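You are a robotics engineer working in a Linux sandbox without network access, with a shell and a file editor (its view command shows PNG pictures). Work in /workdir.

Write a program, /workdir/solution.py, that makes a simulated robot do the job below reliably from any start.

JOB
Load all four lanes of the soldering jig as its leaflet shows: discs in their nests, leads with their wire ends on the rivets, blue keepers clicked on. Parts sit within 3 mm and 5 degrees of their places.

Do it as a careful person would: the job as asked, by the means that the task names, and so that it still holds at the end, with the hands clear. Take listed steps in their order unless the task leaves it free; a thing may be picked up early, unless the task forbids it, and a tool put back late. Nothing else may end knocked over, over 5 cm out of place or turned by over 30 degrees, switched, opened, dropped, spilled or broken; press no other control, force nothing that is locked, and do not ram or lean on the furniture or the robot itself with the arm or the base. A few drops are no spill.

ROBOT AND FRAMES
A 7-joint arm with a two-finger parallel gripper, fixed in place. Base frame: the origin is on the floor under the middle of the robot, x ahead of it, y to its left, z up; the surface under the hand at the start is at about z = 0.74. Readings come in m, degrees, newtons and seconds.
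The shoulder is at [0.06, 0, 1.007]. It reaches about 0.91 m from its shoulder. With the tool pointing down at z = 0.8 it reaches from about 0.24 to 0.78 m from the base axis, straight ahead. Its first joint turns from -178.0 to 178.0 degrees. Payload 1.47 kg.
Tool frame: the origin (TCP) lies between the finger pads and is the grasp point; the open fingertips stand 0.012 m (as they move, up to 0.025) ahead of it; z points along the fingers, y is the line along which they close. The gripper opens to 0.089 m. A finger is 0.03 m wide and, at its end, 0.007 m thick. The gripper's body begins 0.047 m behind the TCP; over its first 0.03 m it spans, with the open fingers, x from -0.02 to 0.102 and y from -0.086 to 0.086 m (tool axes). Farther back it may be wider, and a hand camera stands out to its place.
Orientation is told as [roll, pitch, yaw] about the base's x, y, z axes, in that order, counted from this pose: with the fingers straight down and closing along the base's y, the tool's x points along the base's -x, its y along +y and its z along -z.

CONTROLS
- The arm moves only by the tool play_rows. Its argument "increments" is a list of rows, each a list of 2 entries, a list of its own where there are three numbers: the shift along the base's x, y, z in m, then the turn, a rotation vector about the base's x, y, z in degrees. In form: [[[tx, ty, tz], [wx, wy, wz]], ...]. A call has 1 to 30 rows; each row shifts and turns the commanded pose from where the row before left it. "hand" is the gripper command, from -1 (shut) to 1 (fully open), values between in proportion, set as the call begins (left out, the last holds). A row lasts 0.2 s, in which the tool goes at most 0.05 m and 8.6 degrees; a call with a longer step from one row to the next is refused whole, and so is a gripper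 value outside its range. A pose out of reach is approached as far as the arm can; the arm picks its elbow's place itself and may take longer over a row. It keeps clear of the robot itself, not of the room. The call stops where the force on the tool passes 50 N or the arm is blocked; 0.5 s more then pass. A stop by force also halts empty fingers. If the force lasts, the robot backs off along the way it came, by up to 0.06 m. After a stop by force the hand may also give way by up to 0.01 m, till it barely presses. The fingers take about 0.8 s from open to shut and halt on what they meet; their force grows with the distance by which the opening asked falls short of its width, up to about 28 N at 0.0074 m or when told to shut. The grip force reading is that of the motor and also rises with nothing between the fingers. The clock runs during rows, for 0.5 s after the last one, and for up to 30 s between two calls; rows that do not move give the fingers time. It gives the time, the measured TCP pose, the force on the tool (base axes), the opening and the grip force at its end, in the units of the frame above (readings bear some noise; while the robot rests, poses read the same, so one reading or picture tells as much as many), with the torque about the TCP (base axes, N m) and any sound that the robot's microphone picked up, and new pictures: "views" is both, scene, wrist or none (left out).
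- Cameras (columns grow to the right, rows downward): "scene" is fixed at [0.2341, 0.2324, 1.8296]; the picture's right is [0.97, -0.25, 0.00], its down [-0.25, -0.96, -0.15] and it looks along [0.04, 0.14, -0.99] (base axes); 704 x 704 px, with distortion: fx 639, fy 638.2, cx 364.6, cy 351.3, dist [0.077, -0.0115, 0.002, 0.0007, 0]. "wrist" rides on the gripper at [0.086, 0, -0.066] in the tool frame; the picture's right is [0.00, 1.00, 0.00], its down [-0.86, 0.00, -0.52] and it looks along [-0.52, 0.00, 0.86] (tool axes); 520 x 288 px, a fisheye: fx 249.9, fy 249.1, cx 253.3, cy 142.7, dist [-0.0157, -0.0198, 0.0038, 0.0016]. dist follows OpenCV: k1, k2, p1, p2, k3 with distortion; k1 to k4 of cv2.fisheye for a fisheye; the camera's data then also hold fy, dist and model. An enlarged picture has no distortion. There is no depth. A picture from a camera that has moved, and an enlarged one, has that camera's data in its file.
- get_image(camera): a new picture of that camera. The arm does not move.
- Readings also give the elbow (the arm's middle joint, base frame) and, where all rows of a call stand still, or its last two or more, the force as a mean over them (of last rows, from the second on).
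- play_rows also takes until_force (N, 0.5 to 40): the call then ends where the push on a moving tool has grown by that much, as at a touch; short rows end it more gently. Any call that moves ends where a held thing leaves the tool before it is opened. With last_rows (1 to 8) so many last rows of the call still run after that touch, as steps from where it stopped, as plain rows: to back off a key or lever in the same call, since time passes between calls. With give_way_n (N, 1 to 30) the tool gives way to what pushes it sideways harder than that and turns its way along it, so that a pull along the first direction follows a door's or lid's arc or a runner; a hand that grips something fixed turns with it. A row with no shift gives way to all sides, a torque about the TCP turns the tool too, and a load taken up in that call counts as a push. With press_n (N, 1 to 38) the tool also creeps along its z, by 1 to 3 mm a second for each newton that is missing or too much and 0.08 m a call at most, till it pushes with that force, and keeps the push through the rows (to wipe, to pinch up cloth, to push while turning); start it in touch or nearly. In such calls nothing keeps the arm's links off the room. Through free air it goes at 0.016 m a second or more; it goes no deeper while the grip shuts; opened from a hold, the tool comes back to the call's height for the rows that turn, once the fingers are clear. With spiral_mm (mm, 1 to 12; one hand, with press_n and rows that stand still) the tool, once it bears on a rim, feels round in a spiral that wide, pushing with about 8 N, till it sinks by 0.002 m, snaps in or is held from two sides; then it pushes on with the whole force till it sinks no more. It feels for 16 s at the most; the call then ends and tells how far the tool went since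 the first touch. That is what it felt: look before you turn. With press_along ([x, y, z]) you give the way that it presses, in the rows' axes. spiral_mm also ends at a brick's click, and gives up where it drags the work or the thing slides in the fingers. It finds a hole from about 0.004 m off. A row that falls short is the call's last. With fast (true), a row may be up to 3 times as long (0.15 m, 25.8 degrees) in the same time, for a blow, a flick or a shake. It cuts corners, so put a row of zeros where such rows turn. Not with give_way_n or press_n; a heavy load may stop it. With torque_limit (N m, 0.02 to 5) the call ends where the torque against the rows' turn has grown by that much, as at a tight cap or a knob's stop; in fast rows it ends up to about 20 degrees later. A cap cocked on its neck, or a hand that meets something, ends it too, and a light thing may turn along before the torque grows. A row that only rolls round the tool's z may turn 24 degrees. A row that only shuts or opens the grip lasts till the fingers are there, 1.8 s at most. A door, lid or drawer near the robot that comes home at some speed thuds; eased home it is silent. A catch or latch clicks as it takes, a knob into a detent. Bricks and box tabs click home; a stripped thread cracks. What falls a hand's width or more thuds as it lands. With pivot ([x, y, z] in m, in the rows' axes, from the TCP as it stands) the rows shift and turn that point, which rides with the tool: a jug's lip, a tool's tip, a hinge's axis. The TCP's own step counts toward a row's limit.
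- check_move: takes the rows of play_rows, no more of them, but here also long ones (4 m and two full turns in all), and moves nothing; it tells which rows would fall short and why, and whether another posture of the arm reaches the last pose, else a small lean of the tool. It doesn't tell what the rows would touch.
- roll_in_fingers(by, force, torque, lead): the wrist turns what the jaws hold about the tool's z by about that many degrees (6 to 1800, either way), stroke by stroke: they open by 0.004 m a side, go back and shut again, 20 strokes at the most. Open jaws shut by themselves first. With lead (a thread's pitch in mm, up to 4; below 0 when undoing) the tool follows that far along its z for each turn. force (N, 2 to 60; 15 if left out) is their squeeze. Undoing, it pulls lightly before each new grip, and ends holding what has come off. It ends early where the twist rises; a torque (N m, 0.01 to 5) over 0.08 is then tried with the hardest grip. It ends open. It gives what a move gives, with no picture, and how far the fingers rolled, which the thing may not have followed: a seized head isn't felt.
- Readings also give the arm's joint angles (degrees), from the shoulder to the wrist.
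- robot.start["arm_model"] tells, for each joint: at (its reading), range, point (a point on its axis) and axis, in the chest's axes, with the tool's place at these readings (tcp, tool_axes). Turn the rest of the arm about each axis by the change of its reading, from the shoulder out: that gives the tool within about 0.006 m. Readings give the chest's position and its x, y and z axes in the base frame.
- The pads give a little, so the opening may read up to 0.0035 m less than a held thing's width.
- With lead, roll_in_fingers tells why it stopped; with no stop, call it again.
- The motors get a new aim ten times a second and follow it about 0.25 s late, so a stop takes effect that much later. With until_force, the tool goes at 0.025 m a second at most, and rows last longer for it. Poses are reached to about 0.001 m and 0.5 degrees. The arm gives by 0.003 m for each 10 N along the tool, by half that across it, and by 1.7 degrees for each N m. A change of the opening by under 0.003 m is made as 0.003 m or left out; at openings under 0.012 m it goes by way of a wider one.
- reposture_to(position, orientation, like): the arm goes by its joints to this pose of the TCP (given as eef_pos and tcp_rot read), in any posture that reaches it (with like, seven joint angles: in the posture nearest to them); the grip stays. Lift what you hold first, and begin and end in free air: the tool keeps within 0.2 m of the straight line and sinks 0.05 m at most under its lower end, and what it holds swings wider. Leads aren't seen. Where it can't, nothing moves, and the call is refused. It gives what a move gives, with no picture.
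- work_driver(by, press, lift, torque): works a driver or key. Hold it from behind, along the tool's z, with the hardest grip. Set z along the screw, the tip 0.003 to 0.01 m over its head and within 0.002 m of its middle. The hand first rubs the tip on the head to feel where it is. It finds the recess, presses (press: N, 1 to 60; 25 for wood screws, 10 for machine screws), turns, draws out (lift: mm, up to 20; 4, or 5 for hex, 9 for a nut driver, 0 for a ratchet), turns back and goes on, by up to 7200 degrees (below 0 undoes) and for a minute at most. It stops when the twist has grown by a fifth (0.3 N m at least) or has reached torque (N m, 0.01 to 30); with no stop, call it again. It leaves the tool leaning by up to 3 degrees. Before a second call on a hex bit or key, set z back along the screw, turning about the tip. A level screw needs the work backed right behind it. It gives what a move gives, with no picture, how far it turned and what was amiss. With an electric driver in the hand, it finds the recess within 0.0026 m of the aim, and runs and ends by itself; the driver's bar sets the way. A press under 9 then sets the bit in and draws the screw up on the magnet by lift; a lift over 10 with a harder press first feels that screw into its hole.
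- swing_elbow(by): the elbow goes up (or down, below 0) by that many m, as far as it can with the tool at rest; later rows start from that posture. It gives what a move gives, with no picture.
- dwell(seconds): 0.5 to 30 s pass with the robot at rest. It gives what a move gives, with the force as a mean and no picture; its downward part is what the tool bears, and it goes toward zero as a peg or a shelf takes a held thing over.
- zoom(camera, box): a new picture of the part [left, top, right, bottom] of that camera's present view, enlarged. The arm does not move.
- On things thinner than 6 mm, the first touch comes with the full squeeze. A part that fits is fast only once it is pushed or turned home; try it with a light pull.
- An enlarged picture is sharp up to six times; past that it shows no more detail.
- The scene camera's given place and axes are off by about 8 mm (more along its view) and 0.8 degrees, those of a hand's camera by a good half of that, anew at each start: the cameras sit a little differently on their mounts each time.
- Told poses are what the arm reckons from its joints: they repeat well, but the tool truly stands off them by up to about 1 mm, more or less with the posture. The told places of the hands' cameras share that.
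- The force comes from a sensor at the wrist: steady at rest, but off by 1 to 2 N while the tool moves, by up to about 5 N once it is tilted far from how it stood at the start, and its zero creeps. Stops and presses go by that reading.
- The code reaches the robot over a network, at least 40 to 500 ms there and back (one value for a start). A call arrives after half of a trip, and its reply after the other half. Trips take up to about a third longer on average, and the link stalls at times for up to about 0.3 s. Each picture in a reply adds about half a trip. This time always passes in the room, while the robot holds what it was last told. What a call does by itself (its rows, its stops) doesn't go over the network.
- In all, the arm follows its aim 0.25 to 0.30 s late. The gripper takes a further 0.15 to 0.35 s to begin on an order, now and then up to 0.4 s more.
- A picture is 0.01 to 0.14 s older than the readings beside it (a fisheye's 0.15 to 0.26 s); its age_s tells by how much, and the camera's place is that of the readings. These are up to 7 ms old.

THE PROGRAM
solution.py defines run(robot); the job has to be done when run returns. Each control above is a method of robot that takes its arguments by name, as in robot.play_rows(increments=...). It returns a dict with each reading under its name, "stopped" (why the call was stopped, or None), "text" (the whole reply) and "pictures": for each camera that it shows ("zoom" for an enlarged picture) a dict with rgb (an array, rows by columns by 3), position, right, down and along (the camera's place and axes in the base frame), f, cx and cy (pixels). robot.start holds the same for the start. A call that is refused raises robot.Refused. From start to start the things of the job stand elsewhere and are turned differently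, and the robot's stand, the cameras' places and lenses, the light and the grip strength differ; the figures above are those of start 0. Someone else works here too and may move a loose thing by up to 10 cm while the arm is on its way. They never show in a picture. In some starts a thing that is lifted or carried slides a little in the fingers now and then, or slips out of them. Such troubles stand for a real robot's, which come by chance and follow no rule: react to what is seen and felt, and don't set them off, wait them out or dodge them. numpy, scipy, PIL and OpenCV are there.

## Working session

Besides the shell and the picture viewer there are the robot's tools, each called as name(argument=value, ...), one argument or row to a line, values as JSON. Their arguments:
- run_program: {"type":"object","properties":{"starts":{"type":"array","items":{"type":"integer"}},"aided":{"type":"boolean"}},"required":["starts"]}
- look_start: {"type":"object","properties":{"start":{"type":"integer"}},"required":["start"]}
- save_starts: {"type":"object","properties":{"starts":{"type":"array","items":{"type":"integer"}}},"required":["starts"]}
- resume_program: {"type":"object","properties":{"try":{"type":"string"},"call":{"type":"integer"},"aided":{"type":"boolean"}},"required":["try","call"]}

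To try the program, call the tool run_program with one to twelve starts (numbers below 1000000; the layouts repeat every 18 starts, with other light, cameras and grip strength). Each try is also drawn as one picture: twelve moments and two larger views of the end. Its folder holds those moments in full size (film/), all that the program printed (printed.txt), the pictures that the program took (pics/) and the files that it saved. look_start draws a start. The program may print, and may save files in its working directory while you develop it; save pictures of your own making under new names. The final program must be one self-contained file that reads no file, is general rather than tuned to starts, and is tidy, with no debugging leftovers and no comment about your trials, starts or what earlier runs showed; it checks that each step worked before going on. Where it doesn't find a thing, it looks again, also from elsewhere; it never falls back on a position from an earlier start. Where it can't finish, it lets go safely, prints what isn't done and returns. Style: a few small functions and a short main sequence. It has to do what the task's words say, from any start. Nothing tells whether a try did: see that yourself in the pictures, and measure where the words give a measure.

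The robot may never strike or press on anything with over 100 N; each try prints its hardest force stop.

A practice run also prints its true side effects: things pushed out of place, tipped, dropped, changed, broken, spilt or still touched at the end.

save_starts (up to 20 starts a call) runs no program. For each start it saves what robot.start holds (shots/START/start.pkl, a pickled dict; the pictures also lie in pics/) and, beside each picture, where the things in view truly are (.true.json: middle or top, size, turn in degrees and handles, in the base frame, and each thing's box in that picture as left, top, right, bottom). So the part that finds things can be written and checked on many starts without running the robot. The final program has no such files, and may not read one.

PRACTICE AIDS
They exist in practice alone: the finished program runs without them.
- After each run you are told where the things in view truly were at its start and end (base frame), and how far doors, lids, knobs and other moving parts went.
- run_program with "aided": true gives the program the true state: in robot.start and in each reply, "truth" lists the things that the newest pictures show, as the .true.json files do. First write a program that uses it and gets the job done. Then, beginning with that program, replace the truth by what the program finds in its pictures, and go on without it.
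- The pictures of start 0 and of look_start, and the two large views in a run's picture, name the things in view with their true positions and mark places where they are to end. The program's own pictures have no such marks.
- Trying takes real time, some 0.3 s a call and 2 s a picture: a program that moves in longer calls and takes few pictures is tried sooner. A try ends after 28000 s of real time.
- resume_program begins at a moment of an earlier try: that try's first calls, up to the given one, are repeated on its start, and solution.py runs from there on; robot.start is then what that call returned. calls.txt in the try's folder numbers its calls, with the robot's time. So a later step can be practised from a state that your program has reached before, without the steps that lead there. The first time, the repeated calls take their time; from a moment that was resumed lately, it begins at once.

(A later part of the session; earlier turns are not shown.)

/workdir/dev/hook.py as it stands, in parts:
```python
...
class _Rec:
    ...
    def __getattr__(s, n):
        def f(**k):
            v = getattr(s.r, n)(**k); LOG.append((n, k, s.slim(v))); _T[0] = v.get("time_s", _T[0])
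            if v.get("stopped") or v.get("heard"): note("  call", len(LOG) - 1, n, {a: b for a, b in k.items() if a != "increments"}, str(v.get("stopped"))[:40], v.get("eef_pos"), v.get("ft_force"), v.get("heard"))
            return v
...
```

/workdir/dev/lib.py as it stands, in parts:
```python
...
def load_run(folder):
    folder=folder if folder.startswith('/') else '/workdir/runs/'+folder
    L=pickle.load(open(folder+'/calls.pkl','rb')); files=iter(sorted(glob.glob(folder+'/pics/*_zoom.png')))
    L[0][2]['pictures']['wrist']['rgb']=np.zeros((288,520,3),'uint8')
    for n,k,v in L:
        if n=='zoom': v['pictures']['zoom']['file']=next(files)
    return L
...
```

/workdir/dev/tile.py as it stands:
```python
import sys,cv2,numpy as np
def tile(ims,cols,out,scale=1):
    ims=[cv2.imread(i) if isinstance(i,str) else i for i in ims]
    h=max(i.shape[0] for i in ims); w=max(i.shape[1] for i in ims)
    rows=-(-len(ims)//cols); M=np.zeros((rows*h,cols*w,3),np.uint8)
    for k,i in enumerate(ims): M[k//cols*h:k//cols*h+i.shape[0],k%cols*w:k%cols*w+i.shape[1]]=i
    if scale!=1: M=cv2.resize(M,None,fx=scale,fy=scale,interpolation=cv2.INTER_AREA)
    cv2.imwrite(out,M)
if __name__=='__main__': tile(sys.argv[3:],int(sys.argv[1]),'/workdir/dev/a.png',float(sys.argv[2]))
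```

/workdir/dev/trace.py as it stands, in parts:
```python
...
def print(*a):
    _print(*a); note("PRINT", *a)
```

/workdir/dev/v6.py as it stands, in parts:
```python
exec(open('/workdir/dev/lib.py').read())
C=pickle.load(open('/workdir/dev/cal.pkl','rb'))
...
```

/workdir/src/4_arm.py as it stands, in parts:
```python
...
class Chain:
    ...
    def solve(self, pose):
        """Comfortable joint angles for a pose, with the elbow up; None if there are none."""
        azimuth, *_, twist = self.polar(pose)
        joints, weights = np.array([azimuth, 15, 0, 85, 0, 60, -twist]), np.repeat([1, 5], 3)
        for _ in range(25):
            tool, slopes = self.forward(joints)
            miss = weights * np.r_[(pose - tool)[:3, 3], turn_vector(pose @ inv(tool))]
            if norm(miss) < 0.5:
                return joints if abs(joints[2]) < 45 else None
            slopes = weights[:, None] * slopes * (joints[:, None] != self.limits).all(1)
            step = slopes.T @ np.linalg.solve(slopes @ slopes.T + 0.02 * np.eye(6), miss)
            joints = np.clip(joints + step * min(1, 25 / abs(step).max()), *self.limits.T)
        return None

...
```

View /workdir/dev/a.png

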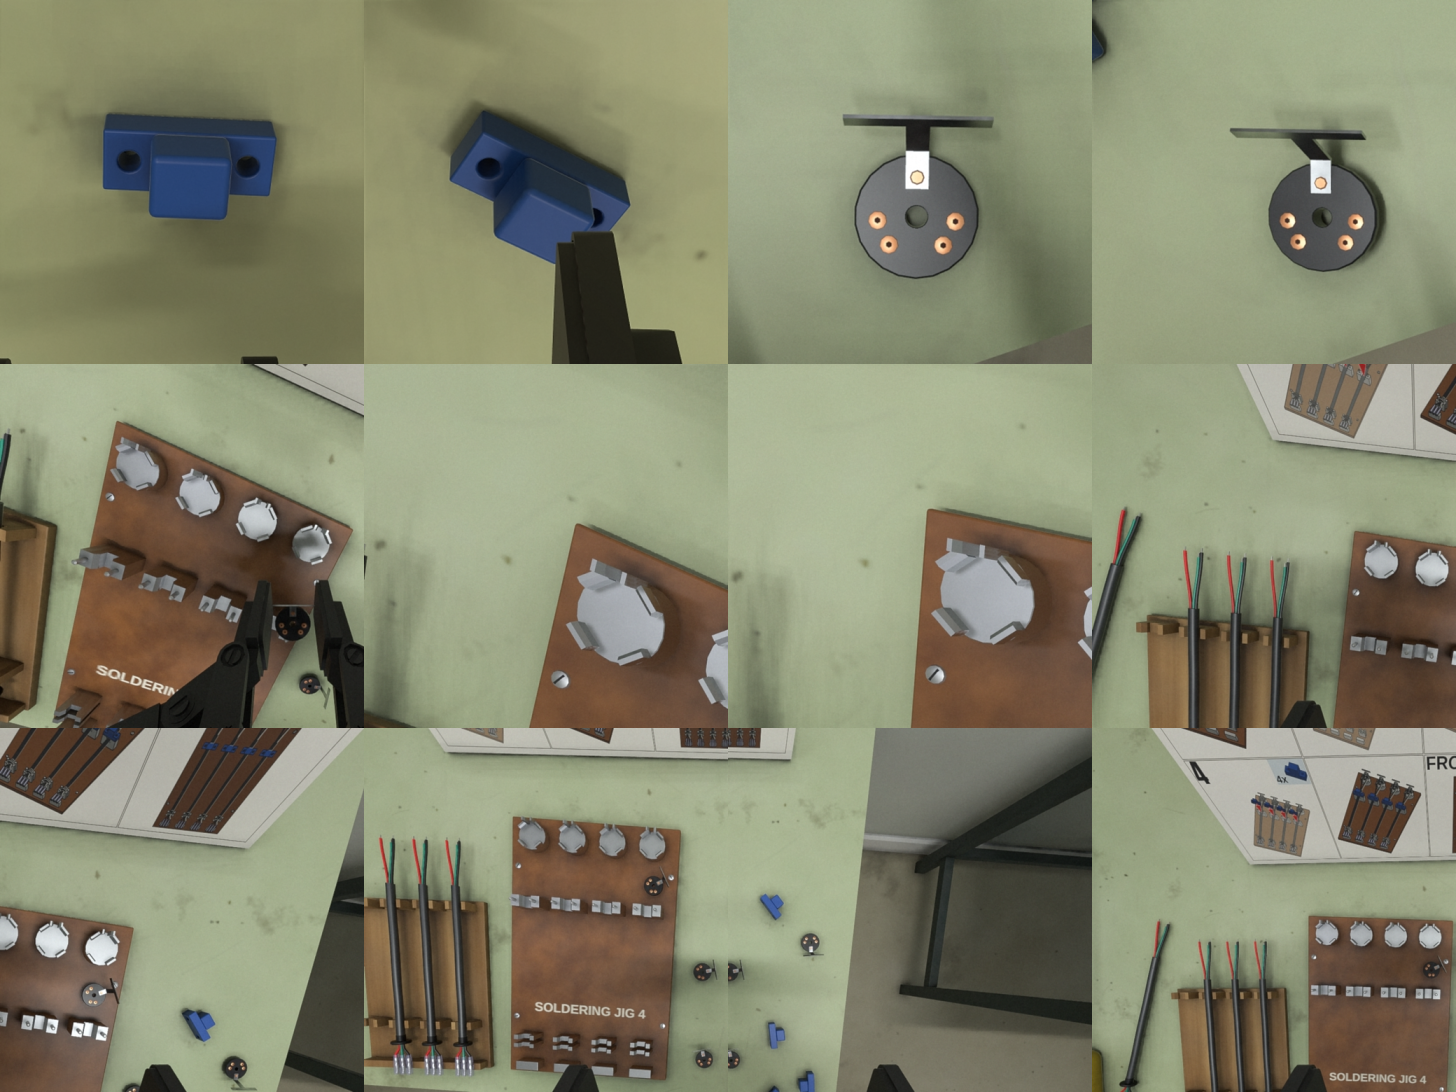

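```bash
cd /workdir; python3 - <<'E'
exec(open('/workdir/dev/lib.py').read())
for run,calls in (('014_start17',range(26,33)),('014_start11',range(324,330))):
  L=load_run(run)
  for i in calls:
    n,k,v=L[i]
    if n!='zoom': print(i,len(k.get('increments',[])),v['eef_pos'],v['joint angles'],'|',v['text'].split('time_s')[0][:330].replace('\n',' '))
import collections
for run in ('014_start7','014_start14','014_start17','014_start11','013_start7','013_start14'):
  L=load_run(run); print(run,[(i,int(v['joint angles'][3]),int(v['joint angles'][6])) for i,(n,k,v) in enumerate(L) if 'short' in v.get('text','')][:14])
print(L[30][2].keys())
E
```

```text
26 1 [0.5584, 0.2388, 0.7788] [137.3, -79.6, -101.1, 102.0, -56.6, 64.1, -66.1] | 
27 3 [0.5584, 0.2387, 0.7984] [136.8, -78.2, -99.3, 102.1, -55.2, 65.6, -65.8] | 
28 23 [0.5229, 0.4967, 0.8413] [175.4, -82.6, -90.6, 86.1, -88.0, 72.8, 12.8] | 
30 18 [0.5232, 0.4966, 0.841] [175.3, -83.6, -89.7, 86.0, -88.9, 73.6, 12.6] | 
31 22 [0.5225, 0.498, 0.8413] [175.6, -84.5, -88.7, 85.9, -90.2, 74.6, 13.3] | 
32 1 [0.5228, 0.4979, 0.8401] [175.6, -84.6, -88.8, 85.9, -90.2, 74.5, 13.3] | 
324 3 [0.4968, 0.3183, 0.8025] [99.8, 38.7, -58.6, 137.1, 170.8, 40.3, -139.2] | 
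325 30 [0.5179, 0.3209, 0.8351] [26.2, 63.7, 28.0, 44.4, 154.3, -76.1, 9.9] | 
326 2 [0.518, 0.3209, 0.8351] [26.2, 63.6, 28.0, 44.5, 154.3, -76.1, 9.8] | 
328 30 [0.4955, 0.351, 0.8347] [16.7, 82.6, 90.4, 50.9, 95.3, -94.6, -175.4] | 
329 24 [0.4943, 0.3499, 0.835] [16.1, 82.6, 90.4, 52.2, 95.4, -94.6, -175.4] | 
014_start7 [(260, 114, 175), (307, 114, 175), (325, 115, 175), (363, 120, 175), (402, 114, 175)]
014_start14 [(351, 106, 55), (352, 106, 55), (353, 107, 56), (362, 120, 175), (364, 121, 175), (368, 126, 175), (372, 121, 44)]
014_start17 [(28, 86, 12), (30, 86, 12), (31, 85, 13), (34, 85, 12), (40, 95, 38)]
014_start11 [(328, 50, -175), (329, 52, -175), (332, 54, -175), (333, 56, -174), (336, 55, -175), (344, 105, -175), (347, 106, -175), (350, 106, -175), (351, 107, -175), (352, 107, -175), (355, 107, -175), (357, 35, -129), (363, 107, -175), (366, 108, -175)]
013_start7 []
013_start14 [(623, 127, -12), (650, 126, -10), (677, 125, -8), (704, 129, -10), (716, 126, -8), (743, 129, -10)]
dict_keys(['stopped', 'text', '3.74 times; it has an f, cx and cy of its own', 'pictures'])
```

```bash
cd /workdir && wc -l src/* && cat src/1_*.py src/2_*.py src/3_*.py
```

```text
  173 src/1_geometry.py
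   87 src/2_things.py
  233 src/3_vision.py
  163 src/4_arm.py
  112 src/5_kinds.py
  164 src/6_bench.py
  121 src/7_plan.py
  160 src/8_main.py
 1213 total
"""Load the four lanes of the soldering jig: first the discs, then the leads, then the keepers.

Lengths are in millimetres, angles in degrees, and poses are 4x4 matrices in the base frame.
Everything is found with the wrist camera by fitting solid models of the things to its pictures.
"""
from collections import Counter
from dataclasses import dataclass, field
from functools import cached_property, lru_cache
from itertools import accumulate, islice, product

import cv2
import numpy as np
from numpy.linalg import inv, norm
from scipy.optimize import least_squares
from scipy.spatial import ConvexHull
from scipy.spatial.transform import Rotation

RANDOM = np.random.default_rng(0)


class Trouble(Exception):
    """A step did not work out."""


# ---------------------------------------------------------------- geometry

def frame(axes, origin):
    pose = np.zeros(np.shape(axes)[:-2] + (4, 4))
    pose[..., :3, :3], pose[..., :3, 3], pose[..., 3, 3] = axes, origin, 1
    return pose


def shift(x=0.0, y=0.0, z=0.0):
    return frame(np.eye(3), (x, y, z))


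def screw(turn_vector, origin=(0, 0, 0)):
    return frame(Rotation.from_rotvec(turn_vector, degrees=True).as_matrix(), origin)


def turn(axis, angle):
    return screw(np.eye(3)["xyz".index(axis)] * angle)


def turn_vector(pose):
    return Rotation.from_matrix(pose[:3, :3]).as_rotvec(degrees=True)


def between(start, end, share):
    change = inv(start) @ end
    return start @ screw(share * turn_vector(change), share * change[:3, 3])


def place(pose, points):
    """The points carried by a pose, or by each of a stack of poses."""
    moved = np.asarray(points) @ np.swapaxes(pose[..., :3, :3], -1, -2)
    return moved + (pose[:3, 3] if pose.ndim == 2 else pose[..., None, :3, 3])


def unit(vectors):
    return vectors / np.maximum(norm(vectors, axis=-1, keepdims=True), 1e-9)


def bearing(vector):
    return np.degrees(np.arctan2(vector[1], vector[0]))


def wrap(angle):
    return (angle + 180) % 360 - 180


def tilt(direction):
    return np.degrees(np.arctan2(norm(direction[:2]), direction[2]))


def level(pose, point=(0, 0, 0)):
    """An upright frame at a point of the pose, with its y axis along that of the pose."""
    return shift(*place(pose, point)) @ turn("z", bearing(pose[:3, 1]) - 90)


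def upright_turn(direction):
    """The shortest turn that brings a direction to the vertical."""
    return unit(np.cross(direction, (0, 0, 1)) + (1e-9, 0, 0)) * tilt(direction)


def spread_out(reach, step):
    """Evenly spaced values from -reach to reach, the small ones first."""
    return sorted(np.arange(-(reach // step), reach // step + 1) * step, key=abs)


def box(xs, ys, zs):
    return np.array(list(product(xs, ys, zs)), float)


def drum(x, y, rings, sides=20):
    """An upright solid of revolution through (radius, height) rings."""
    angles = np.arange(sides) * 2 * np.pi / sides
    return np.array([(x + r * np.cos(a), y + r * np.sin(a), z) for r, z in rings for a in angles])


def rod(start, end, radius, sides=8):
    along = np.subtract(end, start)
    across = unit(np.cross((0, 0, 1), along))
    pose = frame(np.c_[across, np.cross(unit(along), across), unit(along)], start)
    return place(pose, drum(0, 0, [(radius, 0), (radius, norm(along))], sides))


def mirrored(*solids):
    return [points * (1, side, 1) for points in solids for side in (1, -1)]


class Shape:
    """A union of convex solids, given as (tint, list of point sets) groups."""

    def __init__(self, *groups, grain=2.0):
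        self.grain = grain
        self.hulls = [ConvexHull(points) for _, solids in groups for points in solids]
        self.tints = np.array([tint for tint, solids in groups for _ in solids], np.float32)
        self.corners = np.vstack([hull.points for hull in self.hulls])
        self.middle = (self.corners.min(0) + self.corners.max(0)) / 2
        self.centres = np.array([(hull.min_bound + hull.max_bound) / 2 for hull in self.hulls])
        self.radii = np.array([norm(hull.max_bound - hull.min_bound) / 2 for hull in self.hulls])
        planes = [np.unique(hull.equations.round(5), axis=0) for hull in self.hulls]
        self.planes = np.array([np.resize(p, (max(map(len, planes)), 4)) for p in planes])
        edges = [(k, hull.points[np.delete(hull.simplices[a], i)], hull.equations[[a, b], :3])
                 for k, hull in enumerate(self.hulls) for (a, i), b in np.ndenumerate(hull.neighbors)
                 if a < b and hull.equations[a, :3] @ hull.equations[b, :3] < 0.9999]
        self.owners, self.ends, self.faces = map(np.array, zip(*edges))
        self.sharp = (self.faces[:, 0] * self.faces[:, 1]).sum(1) < 0.8

    @cached_property
    def cloud(self):
        """Points all over the surface, about one grain apart."""
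        patches = []
        for a, b, c in np.vstack([hull.points[hull.simplices] for hull in self.hulls]):
            u, v = np.meshgrid(*(np.linspace(0, 1, int(1.5 * norm(p - a) / self.grain) + 2) for p in (b, c)))
            patches.append((a + u[..., None] * (b - a) + v[..., None] * (c - a))[u + v <= 1])
        points = np.vstack(patches)
        _, first = np.unique(np.round(points / self.grain) @ (1e8, 1e4, 1), return_index=True)
        return np.vstack([self.corners, points[first]])

    def hides(self, points, eye, owners=None):
        """Which of the points are out of the eye's sight, the solids they lie on aside."""
        rays, offsets = unit(eye - points), self.centres - eye
        near = (offsets ** 2).sum(1) - (rays @ offsets.T) ** 2 < self.radii ** 2
        if owners is not None:
            near[np.arange(len(points)), owners] = False
        which, solid = np.nonzero(near)
        planes = self.planes[solid]
        height = np.einsum("pfc,pc->pf", planes[..., :3], points[which]) + planes[..., 3] + 0.05
        climb = np.einsum("pfc,pc->pf", planes[..., :3], rays[which])
        crossing = -height / np.where(abs(climb) < 1e-9, 1e-9, climb)
        enter = np.where(climb <= -1e-9, crossing, 0).max(1, initial=0)
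        leave = np.where(climb > -1e-9, crossing, np.inf).min(1, initial=np.inf)
        blocked = enter < np.minimum(leave, norm(eye - points[which], axis=1))
        return np.isin(np.arange(len(points)), which[blocked])

    def outline(self, eye, spacing):
        """Points on the edges that face the eye, `spacing` radians apart: (points, outward, owners, on rim)."""
        facing = np.einsum("efc,ec->ef", self.faces, eye - self.ends[:, 0]) > 0
        rim = facing[:, 0] != facing[:, 1]
        edges = np.flatnonzero(rim | facing.all(1) & self.sharp)
        across = np.cross(unit(self.ends[edges, 0] - eye), unit(self.ends[edges, 1] - eye))
        lengths = norm(across, axis=1)
        marks = np.arange(spacing / 2, lengths.sum(), spacing)
        index = np.searchsorted(lengths.cumsum(), marks)
        share = ((lengths.cumsum()[index] - marks) / lengths[index])[:, None]
        edges, across = edges[index], unit(across[index])
        points = self.ends[edges, 0] * share + self.ends[edges, 1] * (1 - share)
        outward = across * np.where((across * self.faces[edges].sum(1)).sum(1) < 0, -1, 1)[:, None]
        return points, outward, self.owners[edges], rim[edges]


# ---------------------------------------------------------------- the things

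# A tint tells how a solid stands out from what is around it, in log brightness, redness and blueness.
PLAIN, BLACK, BLUE, RED = (0, 0, 0), (-2, 0, 0.5), (0, -0.7, 1.4), (0, 2, 0)
BROWN, COPPER, STEEL = (0, 3, 0), (2, 2, 0), (0, -1.5, 3)

LANES = (78, 26, -26, -78)
PLATE_TOP = 10


def notch(xs, inner, outer, floor, top, bevel=(2.5, 3.55)):
    """Two bevelled cheeks and the floor between them."""
    cheek = np.vstack([box(xs, (inner, outer), (8, top - bevel[1])), box(xs, (inner + bevel[0], outer), (top,))])
    return mirrored(cheek) + [box(xs, (-inner, inner), (8, floor))]


def jig_shape():
    """Origin on the table under the middle of the saddles, x towards the nests."""
    guide = np.vstack([box((13.2, 16.9), (-5, 5), (22, 26.4)), box((14.8, 16.9), (-5, 5), (28,))])
    lane = [drum(85, 0, [(17, 10), (17, 22)]), box((-227, -215), (-15, 15), (10, 26.5)),
            *(place(shift(85) @ turn("z", angle), guide) for angle in (42, -42, 138, -138)),
            *notch((98.6, 102.8), 2.85, 6.25, 22, 34.8, (1.7, 2.35)), *notch((-7, 7), 5.05, 18, 25.5, 35),
            *notch((-182.2, -176), 5.4, 13, 25.4, 34), *notch((-192.8, -187.7), 5.4, 13, 25.4, 34),
            *mirrored(drum(0, 12.5, [(2, 35), (2, 43.9), (1, 45)], 12))]
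    return Shape((BROWN, [box((-234.5, 112.6), (-111.8, 111.8), (0.2, PLATE_TOP - 0.2))]),
                 (STEEL, [points + (0, y, 0) for y in LANES for points in lane]))


def rest_shape():
    """Origin on the table under the middle, x along the leads; it has room for its ribs either way round."""
    ribs = [box((side * near, side * far), (-82, 82), (8, 28)) for side in (1, -1) for near, far in ((48, 58), (102, 115))]
    return Shape((BROWN, [box((-117.5, 117.5), (-85, 85), (0, 8))]), (PLAIN, ribs))


def disc_shape():
    """Origin in the middle of the underside, x towards the T."""
    stem = shift(13.6, 0, 6.4) @ turn("y", 20.4)
    return Shape((BLACK, [drum(0, 0, [(12.8, 3), (12.8, 6)]), drum(0, 0, [(9, 0), (9, 3)])]),
                 (COPPER, mirrored(*(drum(x, y, [(1.85, 6), (1.85, 6.6)], 8) for x, y in ((-0.8, 8), (-5.7, 5.6))))),
                 ((1, 0, 0), [box((5.7, 13.6), (-2.35, 2.35), (6, 6.76))]),
                 ((0, 0, 3), [place(stem, box((-0.38, 0.38), (-2.35, 2.35), (0, 12.2))),
                              place(stem, box((-0.38, 0.38), (-14, 14), (12.2, 15.5)))]))


def lead_shape():
    """Origin in the grommet, x towards the wire ends, the red wire at +y."""
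    def wire(*points):
        return [rod(a, b, 1.35) for a, b in zip(points, points[1:])]

    red = wire((210, 1.8, 0), (238, 5.2, 0), (256, 7.5, 0), (266.3, 8, 0))
    red += wire((0, 2.7, 0), (-8, 2.7, 0), (-17.8, 8.55, 0))
    green = wire((210, 0.4, 1.6), (238, -2.9, 0), (261.4, -5.8, 0)) + wire((0, 0, 0), (-17.8, 0, 0))
    grommet = place(turn("y", 90), drum(0, 0, [(8.9, -2.25), (10.1, -0.9), (10.1, 0.9), (8.9, 2.25)]))
    return Shape((BLACK, [rod((10, 0, 0), (210.4, 0, 0), 4.5, 16), rod((0, 0, 0), (10, 0, 0), 4.9, 16), grommet]),
                 (RED, red), ((-1, -1, 0), green + [points * (1, -1, 1) for points in red]),
                 ((0, 0, 3), [rod((-17.8, y, 0), (-44.9, y, 0), 3.2, 12) for y in (-8.55, 0, 8.55)]))


def keeper_shape():
    """Origin in the middle of the underside, z towards the knob, the holes along y."""
    return Shape((BLUE, [box((-6.9, 6.9), (-17.9, 17.9), (0.1, 8.9)), box((-6.75, 6.75), (-7.8, 7.8), (8.9, 20.8))]),
                 (PLAIN, mirrored(drum(0, 12.5, [(2.4, 0), (2.4, 9)], 12))))


def fingertip(opening):
    """How far the fingertips stand ahead of the TCP."""
    return np.sqrt(55 ** 2 - (opening / 2 - 9) ** 2) - 30


@lru_cache(maxsize=None)
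def fingers(opening):
    half, tip = opening / 2, fingertip(opening)
    links = np.vstack([box((-15, 15), (half + 2, half + 17), (tip - 37,)),
                       box((-18, 18), (5, 56 + 0.35 * opening), (-50,))])
    return Shape((PLAIN, mirrored(box((-15, 15), (half, half + 7), (tip - 40, tip)), links,
                                  box((-7.5, 7.5), (half + 7, half + 13), (tip - 40, tip - 12)))), grain=4)


# The gripper's body, the box on its back, the camera and the wrist, all a little oversize.
HAND = Shape((PLAIN, [box((-39, 39), (-56, 56), (-150, -45)), box((-60, -33), (-30, 30), (-132, -84)),
                      box((39, 115), (-25, 25), (-115, -53)), drum(0, 0, [(52, -150), (52, -300)], 12)]), grain=10)
JIG, REST = jig_shape(), rest_shape()
COLUMN = Shape((PLAIN, [drum(0, 0, [(95, 0), (95, 350)])]), grain=3)
# The leaflet is a tent, here with room to spare; its origin is the middle of its front foot, x away from the reader.
LEAFLET = Shape((PLAIN, [np.vstack([box((-2, 200), (-222, 222), (0,)), box((84, 110), (-222, 222), (280,))])]), grain=3)


# ---------------------------------------------------------------- fitting models to pictures

def camera_pose(picture):
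    axes = Rotation.from_matrix(np.c_[picture["right"], picture["down"], picture["along"]]).as_matrix()
    return frame(axes, 1000 * np.array(picture["position"]))


def sample(image, pixels):
    return cv2.remap(image, pixels.astype(np.float32), None, cv2.INTER_LINEAR, borderMode=cv2.BORDER_REPLICATE)


class View:
    """An enlarged wrist picture, with the pose of its camera and the (shape, pose) pairs that stand in the way."""

    def __init__(self, picture, tool, mount, opening):
        self.tool, self.camera = tool, tool @ mount
        self.focal, self.centre = picture["f"], np.array([picture["cx"], picture["cy"]])
        self.covers = [(fingers(round(opening)), tool)]
        rgb = cv2.GaussianBlur(picture["rgb"].astype(np.float32), (0, 0), 1.0)
        red, green, blue = cv2.split(np.log(rgb + 6))
        self.colour = cv2.merge([(red + green + blue) / 3, red - green, blue - green])
        self.tone = np.sqrt(rgb / 255)

    @property
    def eye(self):
        return self.camera[:3, 3]

    def project(self, points):
        local = (points - self.eye) @ self.camera[:3, :3]
        return local[..., :2] / np.maximum(local[..., 2:], 1) * self.focal + self.centre

    def shows(self, points, covers=()):
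        pixels = self.project(points)
        shown = ((pixels > 3) & (pixels < len(self.tone) - 4)).all(1)
        for shape, pose in (*self.covers, *covers):
            shown[shown] = ~shape.hides(place(inv(pose), points[shown]), place(inv(pose), self.eye))
        return shown

    def outline(self, shape, pose, count):
        """Roughly `count` points on those of the shape's edges that are in sight: (points, outward, tints)."""
        eye = place(inv(pose), self.eye)
        span = min(norm(np.ptp(shape.corners, axis=0)) / norm(eye - shape.middle), len(self.tone) / self.focal)
        points, outward, owners, rim = shape.outline(eye, 8 * span / count)
        keep = self.shows(place(pose, points))
        keep[keep] = ~shape.hides(points[keep], eye, owners[keep])
        return place(pose, points[keep]), outward[keep] @ pose[:3, :3].T, (shape.tints[owners] * rim[:, None])[keep]

    def contrast(self, shape, poses):
        """How well the colours step across the outline at each of its points, for each of a stack of like poses."""
        points, outward, tints = self.outline(shape, poses[0], 200)
        points, outward, tints = (values[tints.any(1)] for values in (points, outward, tints))
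        if len(points) == 0:
            return np.zeros((len(poses), 0))
        step = self.project(points + outward) - self.project(points)
        step += 1.2 * unit(step)
        pixels = self.project(place(poses @ inv(poses[0]), points))
        change = sample(self.colour, pixels - 0.5 * step) - sample(self.colour, pixels + step)
        return np.clip(np.einsum("npc,pc->np", change, tints), -0.5, 1)

    def edges(self, points, outward, reach):
        """For each point the way out to the likeliest edge within `reach`, its strength, and pixels per mm."""
        pixels = self.project(points)
        step = self.project(points + outward) - pixels
        scale = norm(step, axis=1)
        width = int(np.clip(reach * np.median(scale), 2, 25))
        offsets = np.arange(-width - 2, width + 3)
        profile = sample(self.tone, pixels[:, None] + offsets[:, None] * unit(step)[:, None])
        slope = norm(profile[:, 2:] - profile[:, :-2], axis=2)
        trio, offsets = np.stack([slope[:, :-2], slope[:, 1:-1], slope[:, 2:]]), offsets[2:-2]
        merit = (trio.argmax(0) == 1) * np.sqrt(trio[1]) * np.exp(-1.5 * (offsets / width) ** 2)
        before, peak, after = trio[:, np.arange(len(points)), merit.argmax(1)]
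        fraction = np.clip(0.5 * (before - after) / np.minimum(before - 2 * peak + after, -1e-6), -0.5, 0.5)
        strength = np.clip((peak - 0.02) / 0.06, 0, 1) * merit.any(1)
        return (offsets[merit.argmax(1)] + fraction) / scale, strength, scale


def likeness(shape, views, pose):
    """How much the views look like the shape at this pose: about 0 for not at all, up to 1."""
    steps = np.concatenate([view.contrast(shape, pose[None])[0] for view in views])
    return steps.sum() / max(len(steps), 20)


def search(shape, views, spot, doubt, postures):
    """The pose that explains the views' colours best, out of the postures at and around an upright frame.

    `doubt` tells how far off the frame may be: three turns and three shifts; what rises or sinks does so along
    the first view's line of sight.
    """
    sight = place(inv(spot), views[0].eye)
    for spread in (1, 0.5, 0.2):
        trials = RANDOM.normal(size=(max(2000 // len(postures), 100), 6)) * doubt * spread
        trials[0] = 0
        trials[:, 2:5] += np.c_[-trials[:, 1] * sight[1], trials[:, 5:] * sight[:2]] / sight[2]
        spots = spot @ screw(trials[:, :3], trials[:, 3:])
        scores = [sum(view.contrast(shape, spots @ posture).sum(1) for view in views) for posture in postures]
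        best, trial = np.unravel_index(np.argmax(scores), np.shape(scores))
        spot = spots[trial]
    return spot @ postures[best]


def refine(shape, views, guess, doubt, reaches=(2.5, 2, 1.5, 1, 0.7, 0.7)):
    """Pull the shape's edges onto those in the views; `doubt` holds three turns and three shifts, as in `level`."""
    origin = level(guess, shape.middle)
    change, pose, prior = np.zeros(6), guess, np.diag(1 / (np.square(doubt) + 1e-8))
    for reach in reaches:
        found = []
        for view in views:
            points, outward, _ = view.outline(shape, pose, 600)
            if len(points) > 10:
                lever, normal = place(inv(origin), points), outward @ origin[:3, :3]
                found.append((np.c_[np.radians(np.cross(lever, normal)), normal], *view.edges(points, outward, reach)))
        if not found:
            break
        slopes, misses, strength, scale = map(np.concatenate, zip(*found))
        step = np.zeros(6)
        for _ in range(5):
            left = (misses - slopes @ step) / np.maximum(reach / 3, 0.6 / scale)
            weights = strength / (1 + left ** 2) ** 1.5 * np.minimum(scale, 5) ** 2 * 200 / len(misses)
            step = np.linalg.solve(slopes.T * weights @ slopes + prior, slopes.T * weights @ misses - prior @ change)
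        change += step
        pose = origin @ screw(change[:3], change[3:]) @ inv(origin) @ guess
    return pose


def fit(shape, views, spot, doubt, postures=(np.eye(4),)):
    return refine(shape, views, search(shape, views, spot, doubt, postures), doubt)


# ---------------------------------------------------------------- the table from above

class Chart:
    """The table top from above, as layers of brightness and of kinds of colour."""
    CELL, SIZE = 2, 560

    def __init__(self, views, origin, covers=()):
        self.origin, self.eyes = origin, [view.eye for view in views]
        steps = (np.arange(self.SIZE) - self.SIZE // 2) * self.CELL
        self.points = place(origin, np.dstack([*np.meshgrid(steps, steps), np.zeros((self.SIZE, self.SIZE))]))
        colour, seen = np.zeros((self.SIZE, self.SIZE, 3), np.float32), np.zeros((self.SIZE, self.SIZE), bool)
        for view in views:
            shown = np.uint8(view.shows(self.points.reshape(-1, 3), covers)).reshape(seen.shape)
            fresh = (cv2.erode(shown, np.ones((11, 11))) > 0) & ~seen
            colour[fresh] = sample(view.colour, view.project(self.points))[fresh]
            seen |= fresh
        central = colour[seen & (norm(self.points - origin[:3, 3], axis=2) < 260)]
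        counts, reds, blues = np.histogram2d(*central[:, 1:].T, bins=100, range=[(-1, 1), (-1, 1)])
        row, column = np.unravel_index(cv2.GaussianBlur(counts, (0, 0), 1).argmax(), counts.shape)
        light, red, blue = cv2.split(colour - np.float32([central[:, 0].mean(), reds[row] + 0.01, blues[column] + 0.01]))
        table = seen & (abs(red) < 0.055) & (abs(blue) < 0.09) & (light > -0.3)
        broad = cv2.morphologyEx(np.uint8(table), cv2.MORPH_OPEN, np.ones((15, 15)))
        _, patches, sizes, _ = cv2.connectedComponentsWithStats(broad)
        broad *= sizes[patches, cv2.CC_STAT_AREA] > 1500
        self.top = seen & (cv2.fillConvexPoly(broad, cv2.convexHull(cv2.findNonZero(broad)), 1) > 0)
        layers = dict(light=light, table=table, other=~table, red=np.clip(red - 0.3, 0, 0.5),
                      brown=(red > 0.2) & (blue > -0.6), grey=(blue > 0.09) & (abs(red - 0.03) < 0.17),
                      blue=(blue > 0.45) & (blue + red > 0.1) & (red < 0))
        self.layers = {name: np.float32(layer * self.top) for name, layer in layers.items()}

    def cells(self, points):
        return np.int32(np.round(place(inv(self.origin), points)[..., :2] / self.CELL) + self.SIZE // 2)

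    def erase(self, shape, pose, names=("other", "red", "brown", "grey", "blue")):
        """Blank out what a thing covers."""
        for eye, hull in product(self.eyes, shape.hulls):
            rays = place(pose, hull.points) - eye
            outline = cv2.convexHull(self.cells(eye + rays * (self.origin[2, 3] - eye[2]) / rays[:, 2:]))
            for name in names:
                cv2.polylines(cv2.fillConvexPoly(self.layers[name], outline, 0), [outline], True, 0, 2)

    def find(self, template, step, count=1, length=0):
        """The best places of a template, which scores above 0 by the layers' means over rectangles."""
        middle, size = (self.SIZE // 2,) * 2, (self.SIZE,) * 2
        best, angles = np.zeros(size, np.float32), np.zeros(size)
        for angle in range(0, 360, step):
            warp = cv2.getRotationMatrix2D(middle, angle, 1)
            turned = lru_cache(lambda name: cv2.warpAffine(self.layers[name], warp, size))

            def mean(name, x, y, long, wide):
                blurred = cv2.blur(turned(name), (long // self.CELL | 1, wide // self.CELL | 1))
                return np.roll(blurred, (-round(y / self.CELL), -round(x / self.CELL)), (0, 1))

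            score = cv2.warpAffine(template(mean), warp, size, flags=cv2.INTER_LINEAR | cv2.WARP_INVERSE_MAP)
            angles[score > best] = angle
            best = np.maximum(best, score)
        found = []
        while len(found) < count and best.max() > 0:
            cell = np.unravel_index(best.argmax(), size)
            found.append(frame(self.origin[:3, :3], self.points[cell]) @ turn("z", angles[cell]))
            ends = self.cells(place(found[-1], [(-length, 0, 0), (length, 0, 0)]))
            cv2.line(best, *ends.tolist(), 0, (20 if length else 40) // self.CELL)
        return found


def plate_score(mean, x, long, wide):
    """A brown rectangle with no brown just outside it."""
    outside = sum(mean("brown", x + side * (long + 10) / 2, 0, 8, wide) + mean("brown", x, side * (wide + 10) / 2, long, 8)
                  for side in (1, -1))
    return mean("brown", x, 0, long, wide) - outside / 8


def jig_score(mean):
    steel = mean("grey", 87, 0, 24, 180) + mean("grey", 0, 0, 12, 190) + mean("grey", -221, 0, 10, 180)
    return plate_score(mean, -61, 347, 224) + steel / 3 - 0.85


def rest_score(mean):
    return plate_score(mean, 0, 235, 170) - 0.45


def leaflet_score(mean):
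    ends = mean("table", 0, 235, 20, 30) + mean("table", 0, -235, 20, 30)
    return np.minimum(mean("grey", 7, 0, 10, 420), mean("table", -9, 0, 10, 420) + 0.2) + ends / 6 - 0.9


def lead_score(mean):
    """A grey line with the sleeves at one end and the red wire at the other, about the middle of the sheath."""
    line = mean("grey", 0, 0, 200, 4) - np.maximum(mean("grey", 0, 12, 200, 4), mean("grey", 0, -12, 200, 4))
    ends = mean("grey", -138, 0, 24, 20) - mean("grey", 140, 0, 40, 20) + 4 * mean("red", 140, 0, 40, 20)
    return np.minimum(line, 0.4 - 2 * mean("light", 0, 0, 200, 4)) + np.minimum(ends, 1) / 4 - 0.5


def disc_score(mean):
    """A grey spot that is darker than what is around it, or any spot with bare table around it."""
    around = [(19, 0), (-19, 0), (0, 19), (0, -19)]
    darker = np.median([mean("light", x, y, 6, 6) for x, y in around], axis=0) - mean("light", 0, 0, 18, 18)
    apart = mean("other", 0, 0, 18, 18) - np.median([mean("other", x, y, 6, 6) for x, y in around], axis=0)
    return np.maximum(np.minimum(darker, 2 * mean("grey", 0, 0, 18, 18)) - 0.2, 2 * apart - 1.2)


def keeper_score(mean):
    return mean("blue", 0, 0, 18, 18) - 0.5 * mean("blue", 0, 0, 60, 60) - 0.35
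```

```bash
cd /workdir && cat src/4_*.py src/5_*.py
```

```text
# ---------------------------------------------------------------- the arm

DOWN = turn("x", 180)  # the tool pointing down, its camera towards +x
FULL_OPENING = 89


class Chain:
    """The arm's joints."""

    def __init__(self, start):
        model = start["arm_model"]
        chest = frame(np.transpose(start["chest axes"]), 1000 * np.array(start["chest position"]))
        self.zero, self.limits = np.array(model["at"]), np.array(model["range"], float)
        self.limits[[3, 4, 6]] = (42, 176), (-90, 90), (-168, 168)
        self.points = place(chest, 1000 * np.array(model["point"]))
        self.axes = unit(model["axis"] @ chest[:3, :3].T)
        axes = Rotation.from_matrix(np.transpose(model["tool_axes"])).as_matrix()
        self.tool = chest @ frame(axes, 1000 * np.array(model["tcp"]))
        self.foot = shift(*self.points[0, :2])

    def forward(self, joints):
        """The tool's pose, and how it shifts and turns with each degree of each joint."""
        spins = Rotation.from_rotvec(self.axes * (joints - self.zero)[:, None], degrees=True).as_matrix()
        links = np.array(list(accumulate((frame(s, p - s @ p) for s, p in zip(spins, self.points)), np.matmul)))
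        tool, axes = links[-1] @ self.tool, np.einsum("jab,jb->ja", links[:, :3, :3], self.axes)
        levers = tool[:3, 3] - place(links, self.points[:, None])[:, 0]
        return tool, np.c_[np.radians(np.cross(axes, levers)), axes].T

    def solve(self, pose):
        """Comfortable joint angles for a pose, with the elbow up; None if there are none."""
        azimuth, *_, twist = self.polar(pose)
        joints, weights = np.array([azimuth, 15, 0, 85, 0, 60, -twist]), np.repeat([1, 5], 3)
        for _ in range(25):
            tool, slopes = self.forward(joints)
            miss = weights * np.r_[(pose - tool)[:3, 3], turn_vector(pose @ inv(tool))]
            if norm(miss) < 0.5:
                return joints if abs(joints[2]) < 45 else None
            slopes = weights[:, None] * slopes * (joints[:, None] != self.limits).all(1)
            step = slopes.T @ np.linalg.solve(slopes @ slopes.T + 0.02 * np.eye(6), miss)
            joints = np.clip(joints + step * min(1, 25 / abs(step).max()), *self.limits.T)
        return None

    def polar(self, pose, near_twist=0):
        """A pose as azimuth, radius, height, two angles of lean, and twist about the tool's axis."""
        position = pose[:3, 3] - self.foot[:3, 3]
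        turned = turn("z", -bearing(position)) @ pose @ DOWN
        lean = -upright_turn(turned[:3, 2])
        twist = near_twist + wrap(bearing((screw(-lean) @ turned)[:3, 0]) - near_twist)
        return np.array([bearing(position), norm(position[:2]), position[2], *lean[:2], twist])

    def unpolar(self, values):
        azimuth, radius, height, *lean, twist = values
        return self.foot @ turn("z", azimuth) @ screw((*lean, 0), (radius, 0, height)) @ turn("z", twist) @ DOWN


class Arm:
    """The robot with its gripper and wrist camera; `load` is the part in the fingers, and `hold` its pose there."""

    def __init__(self, robot):
        self.robot, self.reading, self.chain = robot, robot.start, Chain(robot.start)
        self.aim, self.load, self.hold, self.heard = self.pose, None, None, ""
        self.lens = robot.start["pictures"]["wrist"]
        self.mount = self.told_mount = inv(self.pose) @ camera_pose(self.lens)

    @property
    def pose(self):
        axes = Rotation.from_euler("xyz", self.reading["tcp_rot"], degrees=True).as_matrix()
        return frame(axes, 1000 * np.array(self.reading["eef_pos"])) @ turn("y", 180)

    @property
    def opening(self):
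        return 1000 * self.reading["width"]

    def play(self, rows, **options):
        """Run rows; tells whether they all ran."""
        for first in range(0, len(rows), 30):
            self.reading = self.robot.play_rows(increments=rows[first:first + 30], **options)
            self.heard += str(self.reading.get("heard", ""))
            if self.reading["stopped"]:
                self.aim = self.pose
                return False
        return True

    def wait(self, count=1, **options):
        return self.play([[[0, 0, 0], [0, 0, 0]]] * count, **options)

    def follow(self, poses, step=45, **options):
        """Go straight from pose to pose, `step` at most in a row; a repeated pose is a short rest."""
        rows = []
        for pose in poses:
            way, spin = (pose - self.aim)[:3, 3], turn_vector(pose @ inv(self.aim))
            count = int(max(norm(way) / step, norm(spin) / 8)) + 1
            rows += [[(way / count / 1000).tolist(), (spin / count).tolist()]] * count
            self.aim = pose
        finished = self.play(rows, **options)
        self.aim = between(self.aim, self.pose, 0.5)
        return finished

    def go(self, poses, **options):
        if not self.follow(poses, **options):
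            raise Trouble(f"the arm was stopped ({self.reading['stopped']})")

    def grip(self, opening):
        self.wait(hand=float(np.clip(2 * opening / FULL_OPENING - 1, -1, 1)))

    def reposture(self, pose):
        joints = self.chain.solve(pose)
        angles = Rotation.from_matrix((pose @ turn("y", 180))[:3, :3]).as_euler("xyz", degrees=True)
        self.reading = self.robot.reposture_to(position=(pose[:3, 3] / 1000).tolist(), orientation=angles.tolist(),
                                               like=joints.tolist())
        self.aim = self.pose

    def facing(self, target, axes, distance, below=0):
        """The pose with these axes in which the camera sees the target so far away, so many degrees below its axis."""
        sight = place(self.mount @ turn("x", -below), (0, 0, distance))
        return shift(*target) @ axes @ shift(*-sight)

    def zoom(self, left, top, side):
        picture = self.robot.zoom(camera="wrist", box=[left, top, left + side, top + side])["pictures"]["zoom"]
        return View(picture, camera_pose(picture) @ inv(self.told_mount), self.mount, self.opening)

    def look(self, points):
        """An enlarged picture that takes in the points, as far as the camera can."""
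        local, size = place(inv(self.pose @ self.mount), points), np.array(self.lens["rgb"].shape[1::-1])
        angles = np.arctan2(norm(local[:, :2], axis=1), local[:, 2])[:, None]
        pixels = np.clip(self.lens["f"] * angles * unit(local[:, :2]) + (self.lens["cx"], self.lens["cy"]), 0, size)
        side = int(np.clip(np.ptp(pixels, axis=0).max(), 90, size[1]))
        corner = np.clip((pixels.min(0) + pixels.max(0) - side) / 2, 0, size - side)
        return self.zoom(*corner.astype(int).tolist(), side)

    def body(self):
        """Points all over the hand and what it holds, in the tool's frame."""
        held = [place(self.hold, self.load.kind.shape.cloud[::4])] if self.load else []
        return np.vstack([HAND.cloud, fingers(round(self.opening)).cloud, *held])

    def routes(self, goal, table):
        """Ways that lead up, across and down to the goal: the lowest first, then ones drawn in or higher."""
        chain, body, joints = self.chain, self.body(), self.chain.solve(goal)
        if joints is None:
            return
        ends = np.array([chain.polar(self.aim, -self.reading["joint angles"][6]), chain.polar(goal, -joints[6])])
        lowest = np.array([place(pose, body)[:, 2].min() for pose in (self.aim, goal)])
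        for height, radius in product((62, 110, 320), (2000, 560, 490, 420)):
            high = ends + np.outer(np.maximum(table + height - lowest, 0), np.eye(6)[2])
            drawn = np.minimum(high, (np.inf, radius, np.inf, np.inf, np.inf, np.inf))
            corners = [high[0], *(drawn if (drawn != high).any() else []), high[1]]
            if all(chain.solve(chain.unpolar(corner)) is not None for corner in corners[1:]):
                legs = [np.linspace(a, b, int(norm((b - a) / (5, 44, 44, 7.5, 7.5, 7.5))) + 2)
                        for a, b in zip(corners, corners[1:])]
                yield [chain.unpolar(values) for leg in legs for values in leg]

    def route(self, goal, terrain):
        body = self.body()
        return next((route for route in self.routes(goal, terrain.table)
                     if all(terrain.gap(place(pose, body)) > 1 for pose in route)), None)

    def travel(self, goal, terrain):
        route = self.route(goal, terrain)
        if not route:
            raise Trouble("there is no free way for the arm")
        self.go(route[:1] + route + route[-1:] + [goal] * 3)


# ---------------------------------------------------------------- the kinds of part

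FIT_FOR_LANES = 2.1  # dearer grasps serve only to move a part aside
TIPPING = 28  # let go at this tilt, a part falls upright


@dataclass(eq=False)
class Grasp:
    pose: np.ndarray  # of the tool, in the part's frame
    width: float
    cost: float


@dataclass(eq=False)
class Kind:
    name: str
    shape: Shape
    template: tuple  # the arguments with which the chart finds it
    heart: tuple  # the point that the template marks
    doubt: tuple  # how far its pose may be off the template's
    focus: tuple  # the point to look at from close by
    slide: tuple  # how far it may have slid in the fingers
    steady: tuple  # how far it may seem to be off in the fingers if it has not slid
    postures: list  # the ways it may lie, about its heart
    seats: list  # its poses in a lane
    grasps: list


@dataclass(eq=False)
class Part:
    kind: Kind
    pose: np.ndarray
    lane: float = None  # set once it is known to sit there
    tries: Counter = field(default_factory=Counter)  # by grasp

    @property
    def points(self):
        return place(self.pose, self.kind.shape.cloud)


def grasps(pinch, width, depths, leans=(0,), rolls=(0,), offset=0, cost=0, sides=(0, 180)):
    """Grasps that close along the pinch's y axis and lean towards its x axis, with the camera on either side.

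    The fingertips reach past the pinch by one of the depths; the first of each choice is the best.
    """
    return [Grasp(pinch @ turn("y", -lean) @ turn("x", roll) @ DOWN @ shift(-offset, 0, depth - fingertip(width))
                  @ turn("z", side), width,
                  cost + abs(lean - leans[0]) / 20 + abs(roll) / 5 + side / 150 + (depths[0] - depth) / 4)
            for depth, lean, roll, side in product(depths, leans, rolls, sides)]


def disc_kind():
    leans = [27 + lean for lean in spread_out(180, 13)]
    holds = [grasp for offset, cost in ((-3, 0), (9, 2.2))
             for grasp in grasps(shift(18.4, 0, 19.3), 28, [4.5], leans, spread_out(22, 11), offset, cost)]
    return Kind("disc", disc_shape(), template=(disc_score, 45, 8), heart=(0, 0, 4), doubt=(2, 2, 7, 2.5, 2.5, 8),
                focus=(6, 0, 8), slide=(2, 4, 1, 1.5, 0.7, 1.5), steady=(0, 0, 1, 1, 1, 1), postures=[turn("z", yaw) for yaw in range(0, 360, 20)],
                seats=[shift(85, 0, 22)], grasps=holds)


def lead_kind():
    holds = []
    for x, width in [(x, 9.2) for x in (80, 65, 95, 50, 110, 125, 35, 140, 160, 25, 195)] + [(-24, 23.5)]:
        cost = abs(x - 78) / 40
        holds += grasps(shift(x), width, [4.5, 3], [0], spread_out(28, 14), cost=cost)
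        for end in (0, 180):
            holds += grasps(shift(x) @ turn("z", end), width, [3.5, 2], [15, 28], spread_out(14, 14), -11, cost + 1.5)
    return Kind("lead", lead_shape(), template=(lead_score, 2, 7, 200), heart=(105, 0, 0), doubt=(0, 4, 0.8, 7, 2, 12),
                focus=(40, 0, 0), slide=(0, 2, 0.4, 2, 0.5, 0.7), steady=(0, 0, 1, 0, 1, 0), postures=[turn("x", 0), turn("x", 180)],
                seats=[shift(-185, 0, 30)], grasps=holds)


def keeper_kind():
    lying = turn("y", 90)
    holds = grasps(shift(z=15) @ lying @ turn("z", 180), 15.8, [5.3, 4], offset=-10.5)
    for end in (0, 180):
        holds += grasps(shift(z=16) @ turn("z", end), 15.8, [4.5], [0, 15, 28], offset=7, sides=[0])
    for z, end, width in ((4.5, 0, 35.8), (4.5, 180, 35.8), (10.4, 90, 20.8), (10.4, 270, 20.8)):
        holds += grasps(shift(2, 0, z) @ lying @ turn("z", end), width, [2.5, 0], [0, 20, 35], offset=-6, cost=2.2)
    postures = [turn("z", yaw) @ inv(lying) for yaw in range(0, 360, 20)] + [turn("z", yaw) for yaw in range(0, 180, 20)]
    return Kind("keeper", keeper_shape(), template=(keeper_score, 360, 6), heart=(0, 0, 8), doubt=(2, 2, 7, 2.5, 2.5, 8),
                focus=(0, 0, 8), slide=(1, 3, 1, 1.5, 0.7, 1.5), steady=(0, 0, 1, 1, 1, 1), postures=postures,
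                seats=[shift(z=35), shift(z=35) @ turn("z", 180)], grasps=holds)


DISC, LEAD, KEEPER = disc_kind(), lead_kind(), keeper_kind()


def lowered(kind, pose, height):
    """The pose raised or lowered until the part touches this height."""
    return shift(z=height - place(pose, kind.shape.corners)[:, 2].min()) @ pose


def squared(kind, pose):
    """The pose turned about the part's heart, so that its most nearly vertical axis is vertical."""
    axis = abs(pose[2, :3]).argmax()
    heart = shift(*place(pose, kind.heart))
    return heart @ screw(upright_turn(pose[:3, axis] * np.sign(pose[2, axis]))) @ inv(heart) @ pose


def locate(kind, views, spot, table):
    """The pose of a part whose heart is near an upright frame; None if the views show no such part there."""
    postures = [posture @ shift(*np.negative(kind.heart)) for posture in kind.postures]
    pose = fit(kind.shape, views, spot, kind.doubt, postures)
    flat = lowered(kind, pose if kind is LEAD else squared(kind, pose), table)
    if flat[2, 3] > pose[2, 3] if kind is LEAD else abs(place(flat - pose, kind.shape.corners)).max() < 5:
        pose = refine(kind.shape, views, flat, (0, 0, 3, 2, 2, 0), (1.5, 1, 0.7))
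    if kind is LEAD:
        pose = max(pose, pose @ turn("x", 180), key=lambda either: likeness(kind.shape, views, either))
    return pose if likeness(kind.shape, views, pose) > 0.33 else None
```

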